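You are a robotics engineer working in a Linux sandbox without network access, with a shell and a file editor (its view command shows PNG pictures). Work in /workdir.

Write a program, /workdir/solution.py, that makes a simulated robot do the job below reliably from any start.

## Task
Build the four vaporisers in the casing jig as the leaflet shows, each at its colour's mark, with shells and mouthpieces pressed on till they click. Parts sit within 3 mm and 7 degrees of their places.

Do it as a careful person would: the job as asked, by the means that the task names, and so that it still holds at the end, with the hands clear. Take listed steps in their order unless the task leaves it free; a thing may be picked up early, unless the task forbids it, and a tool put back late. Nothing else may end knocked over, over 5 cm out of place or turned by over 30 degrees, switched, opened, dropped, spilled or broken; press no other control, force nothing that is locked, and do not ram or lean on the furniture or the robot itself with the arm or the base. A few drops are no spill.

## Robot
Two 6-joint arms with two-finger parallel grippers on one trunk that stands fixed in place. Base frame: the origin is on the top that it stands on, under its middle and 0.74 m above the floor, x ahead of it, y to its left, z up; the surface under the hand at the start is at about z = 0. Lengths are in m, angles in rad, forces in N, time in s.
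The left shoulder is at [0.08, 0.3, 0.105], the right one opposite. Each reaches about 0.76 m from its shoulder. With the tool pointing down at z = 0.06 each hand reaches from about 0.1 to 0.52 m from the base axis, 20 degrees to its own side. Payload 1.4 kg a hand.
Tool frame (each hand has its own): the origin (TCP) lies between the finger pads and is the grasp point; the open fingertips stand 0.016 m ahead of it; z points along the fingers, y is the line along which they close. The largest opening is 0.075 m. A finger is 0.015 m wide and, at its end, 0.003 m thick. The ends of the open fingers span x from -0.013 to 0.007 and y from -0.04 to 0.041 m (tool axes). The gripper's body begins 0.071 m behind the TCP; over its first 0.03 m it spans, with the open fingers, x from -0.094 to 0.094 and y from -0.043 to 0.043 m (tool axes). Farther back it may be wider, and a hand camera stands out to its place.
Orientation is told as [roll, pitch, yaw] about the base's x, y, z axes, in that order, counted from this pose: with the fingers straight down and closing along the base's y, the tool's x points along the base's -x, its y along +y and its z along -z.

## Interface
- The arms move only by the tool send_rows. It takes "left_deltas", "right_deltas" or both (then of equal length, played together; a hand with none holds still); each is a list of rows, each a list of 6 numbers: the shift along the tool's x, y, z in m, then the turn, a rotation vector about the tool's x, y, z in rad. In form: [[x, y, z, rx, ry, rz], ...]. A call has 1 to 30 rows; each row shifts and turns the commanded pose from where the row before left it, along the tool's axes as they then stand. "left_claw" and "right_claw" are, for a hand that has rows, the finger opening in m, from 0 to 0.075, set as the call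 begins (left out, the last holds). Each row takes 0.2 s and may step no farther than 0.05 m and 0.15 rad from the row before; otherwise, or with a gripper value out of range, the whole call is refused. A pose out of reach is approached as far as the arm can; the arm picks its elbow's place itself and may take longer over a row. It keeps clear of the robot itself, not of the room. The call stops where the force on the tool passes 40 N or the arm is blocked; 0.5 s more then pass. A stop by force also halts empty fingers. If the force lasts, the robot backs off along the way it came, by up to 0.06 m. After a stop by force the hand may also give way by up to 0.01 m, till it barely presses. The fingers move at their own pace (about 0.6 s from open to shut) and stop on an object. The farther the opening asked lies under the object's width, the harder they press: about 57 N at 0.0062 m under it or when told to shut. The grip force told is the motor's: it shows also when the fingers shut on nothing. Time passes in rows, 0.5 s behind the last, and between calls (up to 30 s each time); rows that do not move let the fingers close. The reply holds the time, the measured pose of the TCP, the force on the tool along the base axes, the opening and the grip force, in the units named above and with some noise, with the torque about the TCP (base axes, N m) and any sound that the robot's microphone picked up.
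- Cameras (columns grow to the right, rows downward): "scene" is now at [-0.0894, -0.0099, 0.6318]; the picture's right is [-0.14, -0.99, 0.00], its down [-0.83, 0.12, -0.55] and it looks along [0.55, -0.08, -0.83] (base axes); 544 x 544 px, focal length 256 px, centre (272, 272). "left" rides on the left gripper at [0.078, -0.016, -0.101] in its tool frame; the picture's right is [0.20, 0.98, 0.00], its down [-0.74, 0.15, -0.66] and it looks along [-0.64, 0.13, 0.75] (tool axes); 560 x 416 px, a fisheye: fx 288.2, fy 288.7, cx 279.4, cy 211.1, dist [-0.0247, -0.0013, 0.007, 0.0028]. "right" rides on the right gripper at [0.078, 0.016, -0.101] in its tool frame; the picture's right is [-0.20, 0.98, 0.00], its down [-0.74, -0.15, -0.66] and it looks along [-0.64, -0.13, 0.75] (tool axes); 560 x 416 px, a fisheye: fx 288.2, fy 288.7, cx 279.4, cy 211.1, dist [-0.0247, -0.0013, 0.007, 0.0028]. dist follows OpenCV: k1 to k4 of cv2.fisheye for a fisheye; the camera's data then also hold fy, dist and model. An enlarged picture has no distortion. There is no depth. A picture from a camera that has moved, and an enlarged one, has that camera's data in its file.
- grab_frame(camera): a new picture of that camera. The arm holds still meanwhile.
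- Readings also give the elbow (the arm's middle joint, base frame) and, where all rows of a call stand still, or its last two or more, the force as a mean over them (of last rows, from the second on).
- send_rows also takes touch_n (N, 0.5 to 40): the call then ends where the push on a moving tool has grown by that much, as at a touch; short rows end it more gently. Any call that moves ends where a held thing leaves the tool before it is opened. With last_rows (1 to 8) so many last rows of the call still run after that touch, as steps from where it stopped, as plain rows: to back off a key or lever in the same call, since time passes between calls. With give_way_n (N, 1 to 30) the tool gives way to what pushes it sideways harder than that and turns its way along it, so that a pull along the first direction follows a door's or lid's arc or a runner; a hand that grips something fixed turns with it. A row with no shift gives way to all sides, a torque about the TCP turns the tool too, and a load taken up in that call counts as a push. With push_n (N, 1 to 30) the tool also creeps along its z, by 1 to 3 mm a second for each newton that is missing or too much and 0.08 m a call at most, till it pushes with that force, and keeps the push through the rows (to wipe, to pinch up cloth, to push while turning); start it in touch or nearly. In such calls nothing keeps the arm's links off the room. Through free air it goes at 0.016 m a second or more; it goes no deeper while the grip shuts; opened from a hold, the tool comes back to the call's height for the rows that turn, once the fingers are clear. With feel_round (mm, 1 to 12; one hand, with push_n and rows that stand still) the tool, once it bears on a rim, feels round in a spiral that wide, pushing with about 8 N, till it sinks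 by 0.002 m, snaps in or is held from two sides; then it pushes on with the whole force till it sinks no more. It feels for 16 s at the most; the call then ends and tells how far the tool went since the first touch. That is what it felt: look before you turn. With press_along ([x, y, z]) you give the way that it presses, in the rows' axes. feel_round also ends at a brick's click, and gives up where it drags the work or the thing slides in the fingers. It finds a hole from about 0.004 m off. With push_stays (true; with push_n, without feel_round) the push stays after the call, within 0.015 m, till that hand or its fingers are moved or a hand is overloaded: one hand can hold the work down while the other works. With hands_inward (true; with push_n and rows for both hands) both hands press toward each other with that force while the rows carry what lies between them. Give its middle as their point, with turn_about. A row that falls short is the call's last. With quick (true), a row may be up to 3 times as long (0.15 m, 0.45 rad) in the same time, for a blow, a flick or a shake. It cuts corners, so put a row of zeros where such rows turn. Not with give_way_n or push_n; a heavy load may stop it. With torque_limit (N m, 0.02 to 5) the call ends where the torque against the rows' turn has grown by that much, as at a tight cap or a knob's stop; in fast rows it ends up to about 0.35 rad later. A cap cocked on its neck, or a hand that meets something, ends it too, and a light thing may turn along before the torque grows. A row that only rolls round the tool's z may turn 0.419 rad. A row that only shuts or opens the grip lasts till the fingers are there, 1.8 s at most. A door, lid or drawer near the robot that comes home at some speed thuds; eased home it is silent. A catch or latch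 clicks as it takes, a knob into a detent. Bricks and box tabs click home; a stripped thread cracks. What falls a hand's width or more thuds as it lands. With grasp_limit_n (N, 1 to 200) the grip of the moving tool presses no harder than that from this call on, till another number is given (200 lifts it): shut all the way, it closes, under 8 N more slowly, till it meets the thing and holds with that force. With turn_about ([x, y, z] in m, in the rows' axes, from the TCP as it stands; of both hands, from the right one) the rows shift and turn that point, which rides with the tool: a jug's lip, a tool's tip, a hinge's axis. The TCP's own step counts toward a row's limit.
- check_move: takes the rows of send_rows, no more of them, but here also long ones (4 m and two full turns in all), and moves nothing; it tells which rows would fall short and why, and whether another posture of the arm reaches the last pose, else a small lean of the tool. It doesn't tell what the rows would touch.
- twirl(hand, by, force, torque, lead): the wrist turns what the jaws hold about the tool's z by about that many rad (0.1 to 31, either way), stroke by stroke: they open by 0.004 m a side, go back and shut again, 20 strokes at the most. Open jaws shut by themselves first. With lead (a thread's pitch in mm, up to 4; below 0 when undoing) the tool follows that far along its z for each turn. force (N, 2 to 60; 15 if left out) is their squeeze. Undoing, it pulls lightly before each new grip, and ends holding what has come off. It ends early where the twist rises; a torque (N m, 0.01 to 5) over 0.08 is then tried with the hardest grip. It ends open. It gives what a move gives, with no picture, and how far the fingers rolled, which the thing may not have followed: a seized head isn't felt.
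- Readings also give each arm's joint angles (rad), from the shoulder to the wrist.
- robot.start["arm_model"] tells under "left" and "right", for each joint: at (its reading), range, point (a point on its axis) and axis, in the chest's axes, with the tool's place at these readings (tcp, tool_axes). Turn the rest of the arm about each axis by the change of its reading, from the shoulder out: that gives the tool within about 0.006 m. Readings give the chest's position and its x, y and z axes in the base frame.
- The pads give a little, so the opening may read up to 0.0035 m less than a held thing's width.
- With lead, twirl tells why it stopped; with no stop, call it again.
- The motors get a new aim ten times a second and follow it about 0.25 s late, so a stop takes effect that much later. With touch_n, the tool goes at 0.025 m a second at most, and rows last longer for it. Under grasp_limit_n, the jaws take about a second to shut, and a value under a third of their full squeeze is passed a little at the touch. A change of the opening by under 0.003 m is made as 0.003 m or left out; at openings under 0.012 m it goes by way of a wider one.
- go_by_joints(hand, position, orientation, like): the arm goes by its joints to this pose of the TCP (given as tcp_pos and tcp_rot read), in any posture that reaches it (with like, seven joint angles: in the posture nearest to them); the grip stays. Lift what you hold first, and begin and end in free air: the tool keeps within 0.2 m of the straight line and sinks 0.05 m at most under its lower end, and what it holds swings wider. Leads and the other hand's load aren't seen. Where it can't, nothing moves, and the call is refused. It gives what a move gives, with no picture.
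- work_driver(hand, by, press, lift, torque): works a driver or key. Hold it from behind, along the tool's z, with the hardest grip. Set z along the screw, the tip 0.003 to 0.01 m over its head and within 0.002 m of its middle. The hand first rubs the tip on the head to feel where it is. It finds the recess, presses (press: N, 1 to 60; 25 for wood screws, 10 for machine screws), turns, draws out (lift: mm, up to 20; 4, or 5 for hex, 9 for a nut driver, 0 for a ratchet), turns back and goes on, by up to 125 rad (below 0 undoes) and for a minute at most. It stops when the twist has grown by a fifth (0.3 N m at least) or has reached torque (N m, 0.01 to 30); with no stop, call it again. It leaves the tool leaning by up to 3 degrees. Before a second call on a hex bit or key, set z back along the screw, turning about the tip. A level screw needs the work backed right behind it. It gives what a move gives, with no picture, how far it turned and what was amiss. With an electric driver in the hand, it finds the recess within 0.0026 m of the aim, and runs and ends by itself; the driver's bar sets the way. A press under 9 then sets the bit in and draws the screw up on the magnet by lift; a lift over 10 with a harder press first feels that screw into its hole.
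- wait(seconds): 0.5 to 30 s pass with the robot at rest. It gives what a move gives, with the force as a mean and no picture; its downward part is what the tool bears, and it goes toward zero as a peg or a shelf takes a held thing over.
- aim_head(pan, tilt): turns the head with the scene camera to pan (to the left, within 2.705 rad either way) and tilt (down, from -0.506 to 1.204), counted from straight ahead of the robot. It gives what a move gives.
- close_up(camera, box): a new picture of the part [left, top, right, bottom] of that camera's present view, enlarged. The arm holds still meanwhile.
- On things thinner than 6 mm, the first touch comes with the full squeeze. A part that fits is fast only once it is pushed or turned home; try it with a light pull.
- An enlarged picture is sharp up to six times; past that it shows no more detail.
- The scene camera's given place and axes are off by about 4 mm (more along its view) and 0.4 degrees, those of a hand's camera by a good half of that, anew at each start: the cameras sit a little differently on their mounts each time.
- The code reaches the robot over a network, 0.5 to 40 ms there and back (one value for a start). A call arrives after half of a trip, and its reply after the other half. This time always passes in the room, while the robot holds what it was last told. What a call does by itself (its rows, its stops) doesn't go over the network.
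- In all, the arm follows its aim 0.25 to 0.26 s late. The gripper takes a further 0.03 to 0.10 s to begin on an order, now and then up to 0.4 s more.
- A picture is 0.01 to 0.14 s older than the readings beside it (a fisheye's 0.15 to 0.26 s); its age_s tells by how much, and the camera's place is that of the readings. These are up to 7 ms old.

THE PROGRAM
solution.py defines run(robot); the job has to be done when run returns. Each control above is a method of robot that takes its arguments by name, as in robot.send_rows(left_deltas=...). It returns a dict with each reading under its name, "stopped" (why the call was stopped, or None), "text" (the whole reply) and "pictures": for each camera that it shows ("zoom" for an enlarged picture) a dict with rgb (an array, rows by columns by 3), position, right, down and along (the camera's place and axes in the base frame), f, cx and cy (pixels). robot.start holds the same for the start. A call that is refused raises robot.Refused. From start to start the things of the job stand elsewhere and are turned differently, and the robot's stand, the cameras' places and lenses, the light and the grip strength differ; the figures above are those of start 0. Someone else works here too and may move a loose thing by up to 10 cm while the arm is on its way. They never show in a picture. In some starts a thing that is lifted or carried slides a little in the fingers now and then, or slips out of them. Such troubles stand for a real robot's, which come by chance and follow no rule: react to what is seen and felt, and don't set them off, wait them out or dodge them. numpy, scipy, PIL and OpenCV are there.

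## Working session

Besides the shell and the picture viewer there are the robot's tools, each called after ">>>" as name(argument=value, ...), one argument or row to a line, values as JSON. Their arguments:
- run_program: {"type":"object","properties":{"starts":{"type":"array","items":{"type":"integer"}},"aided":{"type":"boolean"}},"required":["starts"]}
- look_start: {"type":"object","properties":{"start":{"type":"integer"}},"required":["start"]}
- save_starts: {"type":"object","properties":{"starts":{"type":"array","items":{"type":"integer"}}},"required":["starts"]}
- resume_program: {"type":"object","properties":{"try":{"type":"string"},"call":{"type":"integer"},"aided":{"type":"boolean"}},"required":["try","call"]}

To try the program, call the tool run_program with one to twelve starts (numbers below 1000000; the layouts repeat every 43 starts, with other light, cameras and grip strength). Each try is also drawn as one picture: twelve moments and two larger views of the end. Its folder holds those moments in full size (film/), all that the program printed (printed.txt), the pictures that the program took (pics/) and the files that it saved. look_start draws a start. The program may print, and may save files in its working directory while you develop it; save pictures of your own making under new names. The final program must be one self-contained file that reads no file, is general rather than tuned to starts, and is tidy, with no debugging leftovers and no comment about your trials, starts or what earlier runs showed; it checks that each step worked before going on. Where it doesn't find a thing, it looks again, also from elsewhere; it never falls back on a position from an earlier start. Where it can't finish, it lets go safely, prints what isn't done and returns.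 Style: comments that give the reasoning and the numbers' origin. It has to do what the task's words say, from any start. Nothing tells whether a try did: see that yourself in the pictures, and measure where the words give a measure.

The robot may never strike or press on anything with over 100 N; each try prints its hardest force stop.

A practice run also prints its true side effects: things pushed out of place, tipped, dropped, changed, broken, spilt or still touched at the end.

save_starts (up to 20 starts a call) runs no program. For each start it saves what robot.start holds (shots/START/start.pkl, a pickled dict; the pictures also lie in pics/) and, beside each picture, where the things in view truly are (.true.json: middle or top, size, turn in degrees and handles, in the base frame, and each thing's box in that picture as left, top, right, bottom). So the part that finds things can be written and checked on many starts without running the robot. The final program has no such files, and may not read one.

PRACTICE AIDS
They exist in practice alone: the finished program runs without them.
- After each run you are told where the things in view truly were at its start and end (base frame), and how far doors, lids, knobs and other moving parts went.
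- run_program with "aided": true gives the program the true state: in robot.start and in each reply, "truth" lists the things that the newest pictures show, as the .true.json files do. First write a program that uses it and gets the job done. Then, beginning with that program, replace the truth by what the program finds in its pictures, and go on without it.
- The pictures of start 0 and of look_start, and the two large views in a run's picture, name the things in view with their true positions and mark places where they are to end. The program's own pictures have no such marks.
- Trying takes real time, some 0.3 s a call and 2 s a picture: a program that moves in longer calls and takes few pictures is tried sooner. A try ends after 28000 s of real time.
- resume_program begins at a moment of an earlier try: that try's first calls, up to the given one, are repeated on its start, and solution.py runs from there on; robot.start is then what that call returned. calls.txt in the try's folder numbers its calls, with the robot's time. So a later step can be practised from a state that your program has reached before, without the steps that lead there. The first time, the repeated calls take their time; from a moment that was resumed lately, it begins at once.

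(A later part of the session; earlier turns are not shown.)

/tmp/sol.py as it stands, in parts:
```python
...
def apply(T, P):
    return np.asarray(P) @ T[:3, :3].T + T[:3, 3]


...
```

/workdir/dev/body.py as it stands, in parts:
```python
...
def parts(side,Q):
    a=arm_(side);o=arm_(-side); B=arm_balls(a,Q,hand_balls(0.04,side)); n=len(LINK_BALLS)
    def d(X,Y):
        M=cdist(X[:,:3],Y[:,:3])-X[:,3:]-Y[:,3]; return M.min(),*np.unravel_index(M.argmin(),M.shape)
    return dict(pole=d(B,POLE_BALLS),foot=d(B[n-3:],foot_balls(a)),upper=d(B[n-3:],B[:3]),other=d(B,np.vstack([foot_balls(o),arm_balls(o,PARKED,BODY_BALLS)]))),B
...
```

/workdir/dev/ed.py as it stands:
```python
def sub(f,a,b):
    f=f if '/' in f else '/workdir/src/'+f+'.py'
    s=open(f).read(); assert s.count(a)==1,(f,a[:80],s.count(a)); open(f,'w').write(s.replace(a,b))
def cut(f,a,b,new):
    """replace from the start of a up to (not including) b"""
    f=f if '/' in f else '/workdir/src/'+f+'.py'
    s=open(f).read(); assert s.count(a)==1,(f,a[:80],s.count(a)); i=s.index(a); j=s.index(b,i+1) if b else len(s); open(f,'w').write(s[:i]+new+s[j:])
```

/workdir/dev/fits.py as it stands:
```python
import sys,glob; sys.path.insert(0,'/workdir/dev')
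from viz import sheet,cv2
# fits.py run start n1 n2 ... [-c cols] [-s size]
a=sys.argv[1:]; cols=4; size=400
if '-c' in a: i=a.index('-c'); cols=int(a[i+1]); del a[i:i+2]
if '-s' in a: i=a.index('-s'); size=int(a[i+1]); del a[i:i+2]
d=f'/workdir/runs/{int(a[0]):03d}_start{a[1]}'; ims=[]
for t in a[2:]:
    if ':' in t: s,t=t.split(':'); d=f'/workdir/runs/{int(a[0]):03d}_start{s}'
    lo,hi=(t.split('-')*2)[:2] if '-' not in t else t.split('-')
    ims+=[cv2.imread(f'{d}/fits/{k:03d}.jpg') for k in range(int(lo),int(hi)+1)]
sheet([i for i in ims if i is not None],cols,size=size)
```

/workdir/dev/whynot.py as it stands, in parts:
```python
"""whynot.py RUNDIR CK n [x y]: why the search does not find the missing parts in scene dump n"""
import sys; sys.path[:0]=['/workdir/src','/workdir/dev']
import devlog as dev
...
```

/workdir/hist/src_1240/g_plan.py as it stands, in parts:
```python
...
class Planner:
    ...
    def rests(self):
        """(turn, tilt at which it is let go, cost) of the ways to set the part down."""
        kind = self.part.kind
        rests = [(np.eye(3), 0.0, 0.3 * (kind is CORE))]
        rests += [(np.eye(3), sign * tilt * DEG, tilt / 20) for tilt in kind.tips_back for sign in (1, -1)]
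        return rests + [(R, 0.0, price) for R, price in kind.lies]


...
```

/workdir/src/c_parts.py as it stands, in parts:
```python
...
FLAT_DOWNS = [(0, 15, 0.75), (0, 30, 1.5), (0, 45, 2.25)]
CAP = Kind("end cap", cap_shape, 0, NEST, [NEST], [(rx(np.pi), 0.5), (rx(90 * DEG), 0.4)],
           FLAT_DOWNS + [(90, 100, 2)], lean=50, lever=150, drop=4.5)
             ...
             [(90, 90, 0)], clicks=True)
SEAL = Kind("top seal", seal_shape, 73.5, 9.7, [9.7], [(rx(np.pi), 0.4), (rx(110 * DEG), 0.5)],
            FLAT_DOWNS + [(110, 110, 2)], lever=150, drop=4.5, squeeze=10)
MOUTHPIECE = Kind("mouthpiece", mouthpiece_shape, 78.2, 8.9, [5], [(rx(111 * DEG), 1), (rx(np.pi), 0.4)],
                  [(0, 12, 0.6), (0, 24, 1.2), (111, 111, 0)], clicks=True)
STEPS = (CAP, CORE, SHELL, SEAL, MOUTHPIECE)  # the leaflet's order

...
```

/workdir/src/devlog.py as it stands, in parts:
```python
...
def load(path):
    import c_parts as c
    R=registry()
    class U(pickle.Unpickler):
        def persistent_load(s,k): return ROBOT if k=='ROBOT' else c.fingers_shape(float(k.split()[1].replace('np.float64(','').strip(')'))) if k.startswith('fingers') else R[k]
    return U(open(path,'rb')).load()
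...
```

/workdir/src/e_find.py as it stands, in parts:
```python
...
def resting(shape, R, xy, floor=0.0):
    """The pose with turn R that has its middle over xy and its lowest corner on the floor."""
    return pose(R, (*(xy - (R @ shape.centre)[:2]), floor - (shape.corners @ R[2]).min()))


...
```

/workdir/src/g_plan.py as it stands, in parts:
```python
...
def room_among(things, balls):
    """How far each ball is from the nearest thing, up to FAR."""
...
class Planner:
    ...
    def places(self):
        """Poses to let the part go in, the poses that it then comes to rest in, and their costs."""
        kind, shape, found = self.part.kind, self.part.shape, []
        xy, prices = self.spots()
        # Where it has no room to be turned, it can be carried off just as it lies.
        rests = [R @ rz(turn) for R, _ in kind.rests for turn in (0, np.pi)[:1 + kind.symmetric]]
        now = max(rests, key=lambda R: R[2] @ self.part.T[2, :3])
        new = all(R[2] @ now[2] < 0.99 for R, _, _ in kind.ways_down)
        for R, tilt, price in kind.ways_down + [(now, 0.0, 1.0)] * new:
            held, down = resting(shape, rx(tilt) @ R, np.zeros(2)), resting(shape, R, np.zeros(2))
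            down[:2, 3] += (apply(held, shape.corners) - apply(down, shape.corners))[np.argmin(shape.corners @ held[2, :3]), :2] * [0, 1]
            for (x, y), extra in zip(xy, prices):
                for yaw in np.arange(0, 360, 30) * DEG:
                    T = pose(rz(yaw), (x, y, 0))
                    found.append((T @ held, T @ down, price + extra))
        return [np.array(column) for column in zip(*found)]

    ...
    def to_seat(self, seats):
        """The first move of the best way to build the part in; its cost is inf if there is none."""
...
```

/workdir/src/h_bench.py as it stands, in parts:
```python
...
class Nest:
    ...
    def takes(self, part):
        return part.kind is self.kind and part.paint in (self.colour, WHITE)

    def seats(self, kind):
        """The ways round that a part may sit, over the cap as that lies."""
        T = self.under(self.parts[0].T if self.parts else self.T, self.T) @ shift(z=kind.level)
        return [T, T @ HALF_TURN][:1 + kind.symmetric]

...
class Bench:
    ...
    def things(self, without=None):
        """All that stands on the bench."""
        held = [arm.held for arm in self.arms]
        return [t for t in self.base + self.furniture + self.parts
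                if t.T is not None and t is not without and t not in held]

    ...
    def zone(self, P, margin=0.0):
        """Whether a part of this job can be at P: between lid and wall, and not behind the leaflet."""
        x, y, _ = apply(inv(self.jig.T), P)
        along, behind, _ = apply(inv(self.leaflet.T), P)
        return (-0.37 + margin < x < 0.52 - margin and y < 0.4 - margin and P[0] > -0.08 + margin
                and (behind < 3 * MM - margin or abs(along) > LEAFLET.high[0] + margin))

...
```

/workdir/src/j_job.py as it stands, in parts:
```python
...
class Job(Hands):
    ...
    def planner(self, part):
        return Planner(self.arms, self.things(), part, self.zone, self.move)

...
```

```bash
cd /workdir; grep -nE "MOVE|REPLAN|TROUBLE|doubt|   [!?] |found" runs/029_start54/dev.txt | awk '$2>0' | sed -n '20,200p' | grep -v "heard: snap" | cut -c1-170 | awk 'NR<22 || /mouthpiece|TROUBLE/'
```

```text
26:   7   40 found top seal [133.   3.   7.] tilt 0 
55:  68  120 MOVE purple end cap right cost -0.0 width 24 height 8 lean 6 final
83: 112  175 MOVE yellow end cap right cost -0.0 width 24 height 8 lean 12 final
118: 160  238 MOVE red end cap left cost -0.2 width 24 height 8 lean 0 final
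144: 202  298 MOVE blue end cap left cost 7.8 width 39 height 8 lean 18 final
145: 218  315    ? left hand would fall short: row 21, 22, 23 (row 21: the arm would meet the robot's body; short by 0.004 m and 0.035 rad; no clear posture reaches the l
146: 218  324    ? left hand would fall short: row 23, 24 (row 23: the arm would meet the robot's body; short by 0.007 m and 0.035 rad; no clear posture reaches the last 
147: 218  345 MOVE blue end cap left cost 8.5 width 39 height 8 lean 24 via tilt 0 at [250. 295.]
148: 246  367    ? left hand would fall short: row 15, 16 (row 15: the arm would meet the robot's body; short by 0.033 m and 0.0 rad; no clear posture reaches the last po
149: 246  385 MOVE blue end cap left cost 8.8 width 38 height 8 lean 30 via tilt 0 at [160. -35.]
156: 292  429 TROUBLE no free way for the left arm
157: 292  437 REPLAN blue end cap left cost 2.2 width 38 height 8 lean 31 via tilt 0 at [430. 250.]
158: 292  450 TROUBLE no free way for the left arm
159: 292  460 REPLAN blue end cap left cost 2.2 width 38 height 8 lean 31 via tilt 0 at [430. 250.]
160: 292  484 TROUBLE no free way for the left arm
161: 292  491 REPLAN blue end cap left cost 2.2 width 38 height 8 lean 31 via tilt 0 at [430. 250.]
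162: 292  511 TROUBLE no free way for the left arm
163: 324  535    ! stopped in row 5 (left hand): the force on the tool changed by as much as was asked; the commanded pose now lies on the row's line, as far along as the
168: 337  553 found blue end cap [-10. 210.   9.] tilt 1 
171: 337  602 MOVE blue end cap left cost 4.4 width 39 height 8 lean 0 final
172: 368  617    ? left hand would fall short: row 15, 16, 17 (row 15: the arm would meet the robot's body; short by 0.004 m and 0.017 rad; no clear posture reaches the l
610:1103 1753 TROUBLE the purple shell is not where it was seen
826:1342 2101 MOVE purple mouthpiece right cost 3.7 width 38 height 9 lean 60 via tilt 24 at [ 325. -358.]
835:1375 2125 TROUBLE the purple mouthpiece slipped out of the right hand
841:1386 2140 found purple mouthpiece [ 358. -381.   13.] tilt 89 askew
844:1386 2158 MOVE purple mouthpiece right cost 4.2 width 38 height 9 lean 42 via tilt 12 at [ 325. -362.]
849:1412 2176 TROUBLE the purple mouthpiece is not where it was seen
866:1468 2249 MOVE blue mouthpiece right cost 6.1 width 38 height 9 lean 102 via tilt 111 at [ 302. -307.]
882:1500 2292 MOVE blue mouthpiece right cost 3.6 width 38 height 9 lean 60 via tilt 24 at [ 239. -236.]
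900:1540 2336 MOVE blue mouthpiece right cost 0.2 width 10 height 27 lean 12 final
932:1577 2387 MOVE red mouthpiece right cost 6.3 width 38 height 9 lean 120 via tilt 111 at [  93. -138.]
949:1608 2427 MOVE red mouthpiece left cost 3.8 width 38 height 9 lean 60 via tilt 24 at [136. 134.]
961:1642 2460 TROUBLE the red mouthpiece slipped out of the left hand
966:1648 2470 found red mouthpiece [111. 116.  10.] tilt 111 
979:1700 2534 MOVE yellow mouthpiece right cost 6.3 width 38 height 9 lean 114 via tilt 111 at [ 400. -185.]
995:1732 2572 MOVE yellow mouthpiece right cost 3.8 width 38 height 9 lean 60 via tilt 24 at [ 381. -269.]
1013:1768 2614 MOVE yellow mouthpiece right cost 0.3 width 10 height 27 lean 12 final
1046:1806 2665 MOVE red mouthpiece left cost 6.0 width 38 height 9 lean 120 via tilt 111 at [130.  55.]
1064:1839 2710 MOVE red mouthpiece right cost 4.3 width 38 height 9 lean 60 via tilt 24 at [134. -86.]
1080:1886 2761 MOVE red mouthpiece left cost 0.4 width 10 height 27 lean 12 final
1120:1930 2811 TROUBLE no mouthpiece that is still needed can be found
1137:1985 2869 TROUBLE no mouthpiece that is still needed can be found
1150:2039 2925 found purple mouthpiece [ 357. -384.   15.] tilt 117 askew
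1153:2039 2929 TROUBLE no mouthpiece that is still needed can be gripped
```

```bash
cd /workdir && grep -nE "TROUBLE|   [!?] " runs/029_start59/dev.txt | grep -v "heard: snap" | cut -c1-250
```

```text
63: 102  142    ! stopped in row 7 (left hand): the held thing left the tool; the commanded pose is now the measured one
64: 102  142 TROUBLE the red end cap slipped out of the left hand
273: 334  439    ! stopped in row 4 (right hand): the held thing left the tool; the commanded pose is now the measured one
274: 334  439 TROUBLE the core slipped out of the right hand
977:1253 1758    ! heard: thud
978:1253 1758    ! stopped in row 22 (right hand): the held thing left the tool; the commanded pose is now the measured one
979:1253 1758 TROUBLE the yellow mouthpiece slipped out of the right hand
1065:1384 1947    ! stopped in row 3 (right hand): the held thing left the tool; the commanded pose is now the measured one
1066:1384 1947 TROUBLE the blue mouthpiece slipped out of the right hand
1083:1404 1973    ! stopped in row 4 (right hand): the held thing left the tool; the commanded pose is now the measured one
1084:1404 1973 TROUBLE the blue mouthpiece slipped out of the right hand
1097:1420 1991    ! stopped in row 1 (right hand): the force on the tool passed its limit at 40 N (the readings are from after the stop); the commanded pose is now the measured one
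```

```bash
cd /workdir && sed -n '150,185p;826,865p;1145,1156p' runs/029_start54/dev.txt | cut -c1-200; echo; sed -n '1060,1110p' runs/029_start59/dev.txt | cut -c1-200
```

```text
 287  410    #34 blue end cap sup 1.00 n 228
 287  410    sharp 0.90 surprise 1.2 (-0.5 -0.6 -0.5)mm (0.1 0.9 -0.1)deg
 289  412    closing (-0.7 -0.3 0.5)mm (-0.1 -0.3 -0.2)deg [0.1 0.4 0.3]
 290  413    width 35.9 of 38.3 59.1 [0.16 0.24 0.47]
 292  416    in hand (-0.4 0.2 -0.5)mm (-0.1 -0.7 -0.1)deg step (-0.4 0.2 -0.5)mm (-0.1 -0.7 -0.1)deg sharp 0.86
 292  416    #35 held sup 0.96 n 200
 292  429 TROUBLE no free way for the left arm
 292  437 REPLAN blue end cap left cost 2.2 width 38 height 8 lean 31 via tilt 0 at [430. 250.]
 292  450 TROUBLE no free way for the left arm
 292  460 REPLAN blue end cap left cost 2.2 width 38 height 8 lean 31 via tilt 0 at [430. 250.]
 292  484 TROUBLE no free way for the left arm
 292  491 REPLAN blue end cap left cost 2.2 width 38 height 8 lean 31 via tilt 0 at [430. 250.]
 292  511 TROUBLE no free way for the left arm
 324  535    ! stopped in row 5 (left hand): the force on the tool changed by as much as was asked; the commanded pose now lies on the row's line, as far along as the tool got
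 337  552 jig support 0.9923261956824511
 337  552 rack 0.9321597896080503 (0.3 0.1 -0.2)mm (-0.0 -0.0 0.0)deg
 337  552 leaflet 0.9914529914529915 (1.4 4.5 -0.5)mm (0.0 0.0 0.3)deg
 337  552 lid 1.0 (0.5 1.9 0.2)mm (0.0 -0.0 -0.1)deg
 337  553 found blue end cap [-10. 210.   9.] tilt 1 
 337  553    #36 scene; missing []
 337  553    CK 170 stock
 337  602 MOVE blue end cap left cost 4.4 width 39 height 8 lean 0 final
 368  617    ? left hand would fall short: row 15, 16, 17 (row 15: the arm would meet the robot's body; short by 0.004 m and 0.017 rad; no clear posture reaches the last pose from here; it does with t
 368  666 MOVE blue end cap left cost 4.7 width 38 height 8 lean 6 final
 400  680    ? left hand would fall short: row 14, 15, 16 (row 14: the arm would meet the robot's body; short by 0.007 m and 0.035 rad; no clear posture reaches the last pose from here) 16
 400  714 MOVE blue end cap left cost 5.7 width 38 height 8 lean 12 final
 431  729    ? left hand would fall short: row 15 (row 15: the arm would meet the robot's body; short by 0.027 m and 0.0 rad; no clear posture reaches the last pose from here; it does with the tool tu
 431  777 MOVE blue end cap left cost 5.8 width 39 height 8 lean 6 final
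 462  790    ? left hand would fall short: row 13, 14, 15 (row 13: the arm would meet the robot's body; short by 0.018 m and 0.087 rad; no clear posture reaches the last pose from here) 15
 462  829 MOVE blue end cap right cost 6.0 width 24 height 8 lean 30 final
 494  853    ? right hand would fall short: row 14 (row 14: the arm would meet the robot's body; short by 0.013 m and 0.0 rad; another posture of the arm reaches the last pose) 15
 494  900 MOVE blue end cap left cost 6.1 width 38 height 8 lean 0 final
 531  915    ? left hand would fall short: row 14, 15, 16 (row 14: the arm would meet the robot's body; short by 0.009 m and 0.07 rad; no clear posture reaches the last pose from here) 16
 531  963 MOVE blue end cap right cost 6.1 width 24 height 8 lean 24 final
 563  986    ? right hand would fall short: row 24 (row 24: the arm would meet the robot's body; short by 0.016 m and 0.0 rad; another posture of the arm reaches the last pose) 25
 563 1031 MOVE blue end cap left cost 6.5 width 38 height 8 lean 18 via tilt 0 at [160. 100.]
1342 2101 MOVE purple mouthpiece right cost 3.7 width 38 height 9 lean 60 via tilt 24 at [ 325. -358.]
1366 2115    #143 purple mouthpiece sup 0.93 n 218
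1366 2115    sharp 0.78 surprise 1.2 (1.8 -2.2 -0.6)mm (-0.4 0.2 0.1)deg
1369 2116    closing (-0.1 0.1 -0.0)mm (0.1 -0.1 0.0)deg [-0.2  0.4 -1.4]
1370 2118    width 36.7 of 38.0 58.8 [0.05 0.25 0.55]
1372 2121    in hand (-0.0 -0.3 -0.1)mm (0.2 0.4 0.6)deg step (-0.0 -0.3 -0.1)mm (0.2 0.4 0.6)deg sharp 0.79
1372 2121    #144 held sup 0.90 n 193
1372 2121    carry 17 rows, top 125
1375 2125    ! stopped in row 14 (right hand): the held thing left the tool; the commanded pose is now the measured one
1375 2125 TROUBLE the purple mouthpiece slipped out of the right hand
1380 2133 jig support 0.986988825955583
1380 2133 rack 0.9345067645544902 (0.2 0.1 -0.2)mm (-0.0 -0.0 -0.0)deg
1380 2134 leaflet 1.0 (1.3 4.6 -0.8)mm (0.0 0.0 0.2)deg
1380 2134 lid 0.967479674796748 (0.6 1.8 0.1)mm (0.0 -0.0 -0.2)deg
1380 2134    #145 scene; missing ['purple mouthpiece']
1386 2140 found purple mouthpiece [ 358. -381.   13.] tilt 89 askew
1386 2140    #146 scene; missing []
1386 2140    CK 839 stock
1386 2158 MOVE purple mouthpiece right cost 4.2 width 38 height 9 lean 42 via tilt 12 at [ 325. -362.]
1412 2174    #147 purple mouthpiece sup 0.26 n 211
1412 2174    sharp 0.21 surprise 2.1 (-1.2 3.1 -3.3)mm (3.8 -2.0 -3.4)deg
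1412 2175    #148 scene; missing ['purple mouthpiece']
1412 2176    #149 scene; missing ['purple mouthpiece']
1412 2176 TROUBLE the purple mouthpiece is not where it was seen
1418 2187 jig support 0.9869913843621515
1418 2187 rack 0.9349076956685732 (0.2 0.2 -0.2)mm (-0.0 -0.0 0.0)deg
1418 2187 leaflet 1.0 (1.3 4.6 -0.8)mm (0.0 0.0 0.2)deg
1418 2187 lid 0.967479674796748 (0.6 1.8 0.1)mm (0.0 -0.0 -0.1)deg
1418 2188    #150 scene; missing ['purple mouthpiece']
1424 2194    #151 scene; missing ['purple mouthpiece']
1428 2199    #152 scene; missing ['purple mouthpiece']
1432 2202    #153 scene; missing ['purple mouthpiece']
1442 2210    #154 scene; missing ['purple mouthpiece']
1447 2215    #155 scene; missing ['purple mouthpiece']
1452 2220    #156 scene; missing ['purple mouthpiece']
1456 2224    #157 scene; missing ['purple mouthpiece']
1460 2229    #158 scene; missing ['purple mouthpiece']
1464 2232    #159 scene; missing ['purple mouthpiece']
1468 2237    #160 scene; missing ['purple mouthpiece']
1468 2237    CK 889 stock
2011 2898    #233 scene; missing ['purple mouthpiece']
2017 2903    #234 scene; missing ['purple mouthpiece']
2022 2908    #235 scene; missing ['purple mouthpiece']
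2030 2913    #236 scene; missing ['purple mouthpiece']
2033 2919    #237 scene; missing ['purple mouthpiece']
2039 2925 found purple mouthpiece [ 357. -384.   15.] tilt 117 askew
2039 2925    #238 scene; missing []
2039 2925    CK 1278 stock
2039 2929 TROUBLE no mouthpiece that is still needed can be gripped
2049 2941 jig support 0.9874058392621946
2049 2941 rack 0.9350400073135174 (0.2 0.1 -0.2)mm (-0.0 -0.0 0.0)deg
2049 2941 leaflet 1.0 (1.4 4.5 -0.7)mm (0.0 0.0 0.2)deg

1369 1921    #198 held sup 0.92 n 278
1369 1935    carry 27 rows, top 69
1382 1945    in hand (1.1 -0.3 0.6)mm (0.2 -0.3 -0.1)deg step (-0.0 0.0 0.1)mm (-0.2 0.0 -0.1)deg sharp 0.78
1382 1945    #199 held sup 0.94 n 281
1382 1945    CK 1042 over place blue mouthpiece
1384 1947    ! stopped in row 3 (right hand): the held thing left the tool; the commanded pose is now the measured one
1384 1947 TROUBLE the blue mouthpiece slipped out of the right hand
1391 1958 jig support 0.9887318619805062
1391 1958 rack 0.9367703841944427 (0.2 -0.2 -0.2)mm (-0.0 -0.0 0.0)deg
1391 1958 leaflet 1.0 (3.0 58.7 -0.6)mm (-0.0 0.0 -0.3)deg
1391 1959 lid 1.0 (0.9 0.6 -0.1)mm (0.0 -0.0 -0.1)deg
1391 1959    doubt purple mouthpiece 0.57 76 (0.9 -0.2 -1.2)mm (-0.0 1.0 -0.1)deg
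1391 1959 found blue mouthpiece [205. -92.  16.] tilt 1 
1391 1959    #200 scene; missing []
1391 1959    CK 1055 stock
1391 1960 MOVE blue mouthpiece right cost 0.2 width 10 height 27 lean 12 final
1397 1965    #201 blue mouthpiece sup 0.92 n 228
1397 1965    sharp 0.79 surprise 1.6 (1.0 -0.5 -0.9)mm (-0.3 -0.9 2.2)deg
1400 1967    closing (0.3 -0.3 -0.5)mm (0.1 -0.0 -0.0)deg [-0.6  0.5  0.6]
1400 1968    width 9.6 of 10.4 50.4 [0.8  0.71 1.2 ]
1402 1971    in hand (-1.6 -0.3 -0.5)mm (0.4 -0.7 0.1)deg step (-1.6 -0.3 -0.5)mm (0.4 -0.7 0.1)deg sharp 0.76
1402 1971    #202 held sup 0.94 n 185
1402 1972    carry 10 rows, top 206
1404 1973    ! stopped in row 4 (right hand): the held thing left the tool; the commanded pose is now the measured one
1404 1973 TROUBLE the blue mouthpiece slipped out of the right hand
1408 1980 jig support 0.9899540344315352
1408 1980 rack 0.9363214121502329 (0.2 -0.2 -0.2)mm (-0.0 -0.0 -0.0)deg
1408 1980 leaflet 1.0 (3.0 58.7 -0.6)mm (-0.0 0.0 -0.3)deg
1408 1980 lid 1.0 (0.9 0.7 -0.1)mm (0.0 -0.0 -0.1)deg
1408 1981    doubt purple mouthpiece 0.59 74 (0.9 -0.2 -1.2)mm (0.0 0.9 -0.1)deg
1408 1981 found blue mouthpiece [241. -60.  16.] tilt 0 
1408 1981    #203 scene; missing []
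1408 1981    CK 1077 stock
1408 1983 MOVE blue mouthpiece right cost 2.4 width 23 height 24 lean 12 final
1416 1989    #204 blue mouthpiece sup 0.94 n 237
1416 1989    sharp 0.78 surprise 1.2 (-1.1 0.5 -0.8)mm (0.1 -0.0 2.3)deg
1419 1991    closing (0.2 0.3 -0.6)mm (0.0 -0.0 0.0)deg [-1.   0.   0.3]
1420 1991    ! stopped in row 1 (right hand): the force on the tool passed its limit at 40 N (the readings are from after the stop); the commanded pose is now the measured one
1420 1991    width 21.6 of 23.0 51.1 [ 0.37 -0.43  3.98]
1421 1994    in hand (-0.5 -0.4 1.5)mm (0.8 -0.9 -1.6)deg step (-0.5 -0.4 1.5)mm (0.8 -0.9 -1.6)deg sharp 0.74
1421 1994    #205 held sup 0.88 n 202
1421 1996    carry 19 rows, top 174
1426 2000    CK 1087 hover blue mouthpiece
1426 2002    jig (0.4 -0.2 0.8)mm (0.1 -0.0 -0.1)deg sd (0.2 0.1 0.4)mm (0.2 0.2 0.1)deg
1426 2002    still 0.31 0.21 1 moved 0.89 0.73 52 (-0.2 -3.3 3.5)mm (-0.8 1.2 -0.6)deg
1426 2002    in hand (0.0 0.0 0.0)mm (0.0 0.0 0.0)deg step (0.2 0.2 4.1)mm (-0.7 0.4 0.4)deg sharp 0.73
1426 2002    base (0.1 -0.4 -0.8)mm (0.6 0.3 0.6)deg
1426 2002    #206 aim sup 0.98 n 427 sup 0.89 n 210 sup 0.94 n 242
1426 2002 REPLAN blue mouthpiece right cost 0.3 width 23 height 24 lean 11 final
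1426 2003    carry 1 rows, top 148
1428 2004    CK 1090 hover blue mouthpiece
```

```bash
cd /workdir && python3 dev/fits.py 029 54 145-152 238 -c 3 -s 560
```

```text
(no output)
```

View /tmp/m.png

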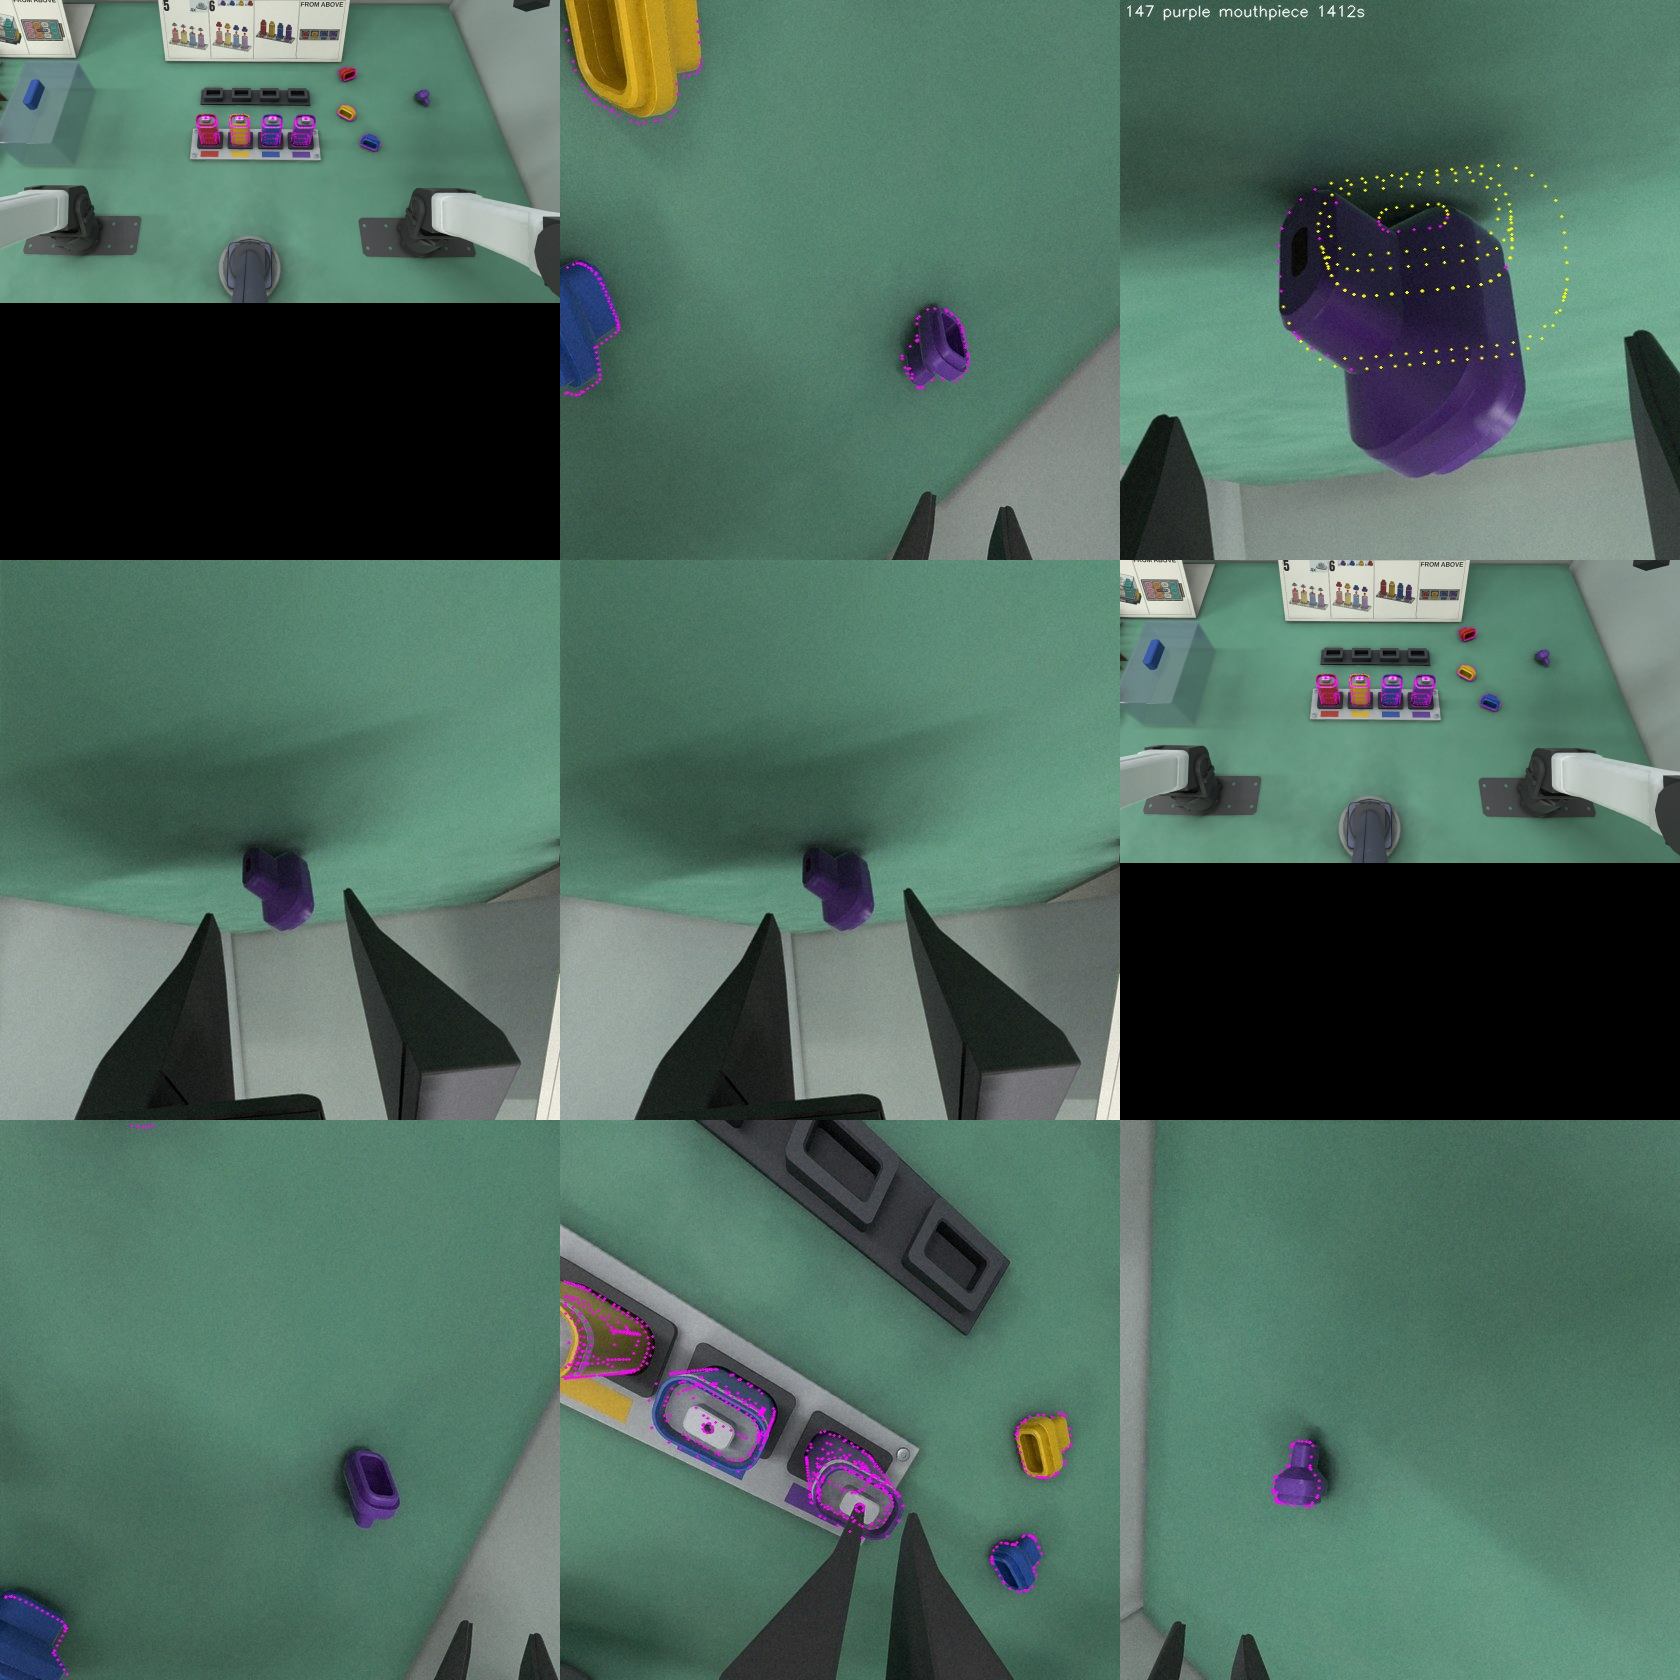

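```bash
cd /workdir && export OMP_NUM_THREADS=1 OPENBLAS_NUM_THREADS=1; cat > /tmp/e.py <<'E'
import sys; sys.path.insert(0,'/workdir/dev')
from ed import *
sub('c_parts','[(rx(np.pi), 0.5), (rx(90 * DEG), 0.4)],','[(rx(np.pi), 0.5), (rx(90 * DEG), 0.4), (ry(90 * DEG), 0.1)],')
sub('c_parts','[(rx(np.pi), 0.4), (rx(110 * DEG), 0.5)],','[(rx(np.pi), 0.4), (rx(110 * DEG), 0.5), (ry(127 * DEG), 0.1)],')
sub('c_parts','''8.9, [5], [(rx(111 * DEG), 1), (rx(np.pi), 0.4)],
                  [(0, 12''','''8.9, [5],
                  [(rx(111 * DEG), 1), (rx(np.pi), 0.4), (ry(114 * DEG), 0.3)],
                  [(0, 12''')
sub('g_plan','''            held, down = resting(shape, rx(tilt) @ R, np.zeros(2)), resting(shape, R, np.zeros(2))
            down[:2, 3] += (apply(held, shape.corners) - apply(down, shape.corners))[np.argmin(shape.corners @ held[2, :3]), :2] * [0, 1]
''','''            # From its narrow side it is turned up lengthwise; that way it rights itself from farther.
            lengthwise = abs(now[2, 0]) > 0.5 and R[2, 2] > 0.99
            tipped = ry(1.3 * tilt) if lengthwise else rx(tilt)
            held, down = resting(shape, tipped @ R, np.zeros(2)), resting(shape, R, np.zeros(2))
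            edge = shape.corners[np.argmin(shape.corners @ held[2, :3])]  # it rocks back on this
            down[:2, 3] += (apply(held, edge) - apply(down, edge))[:2] * [lengthwise, not lengthwise]
''')
E
python3 /tmp/e.py
cat > dev/resttest.py <<'E'
"""resttest.py CK kind-index n: from every rest of a kind, at random places, how many carries does the plan take?"""
import sys,time; sys.path[:0]=['/workdir/src','/workdir/dev']
import devlog as dev
from j_job import *
job=dev.load('/workdir/runs/'+sys.argv[1])[0]; rng=np.random.default_rng(1)
for a in job.arms: a.barred=np.zeros((0,6)); a.held=None
for ki in sys.argv[2].split(','):
  kind=STEPS[int(ki)]
  for p in job.parts: p.T=None; p.failed=[]
  nest=job.nests[1]; nest.parts=[]
  for k in STEPS[:int(ki)]:
    p=next(p for p in job.parts if nest.takes(p)); p.T=nest.seats(k)[0]; nest.parts.append(p)
  part=next(p for p in job.parts if nest.takes(p))
  for R,u in kind.rests[int(sys.argv[4]) if len(sys.argv)>4 else 0:]:
    out=[]
    for _ in range(int(sys.argv[3])):
        while True:
            xy=rng.uniform([0.12,-0.45],[0.48,0.3]); part.T=None
            if job.zone((*xy,0),0.03) and room_among(job.things(),np.array([[*xy,0.005,0.04]]))[0]>0: break
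        part.T=resting(part.shape,rz(rng.uniform(0,6.3))@R,xy); s=''
        for n in range(5):
            m=job.planner(part).to_seat(nest.seats(kind))
            if np.isinf(m.cost): s+='X'; break
            if m.rest is None: s+='!'; break
            s+='%.0f>'%np.degrees(np.arccos(np.clip(m.target[2,2],-1,1))); part.T=m.rest
        out.append(s)
    print(kind.name,R[2].round(2),out,flush=True)
E
(python3 dev/resttest.py 029_start54/ck0170.pkl 4,0 5 1 >/tmp/a.txt 2>&1 & python3 dev/resttest.py 029_start54/ck0170.pkl 3,2 5 1 > /tmp/b.txt 2>&1; wait); cat /tmp/a.txt /tmp/b.txt; python3 dev/whynot.py 029_start54 ck0839.pkl 145,148,151 | grep -v -- -inf
```

```text
Still running in the background as job /tmp/bash_jobs.1000/d893af071dde (pid 12791).
```

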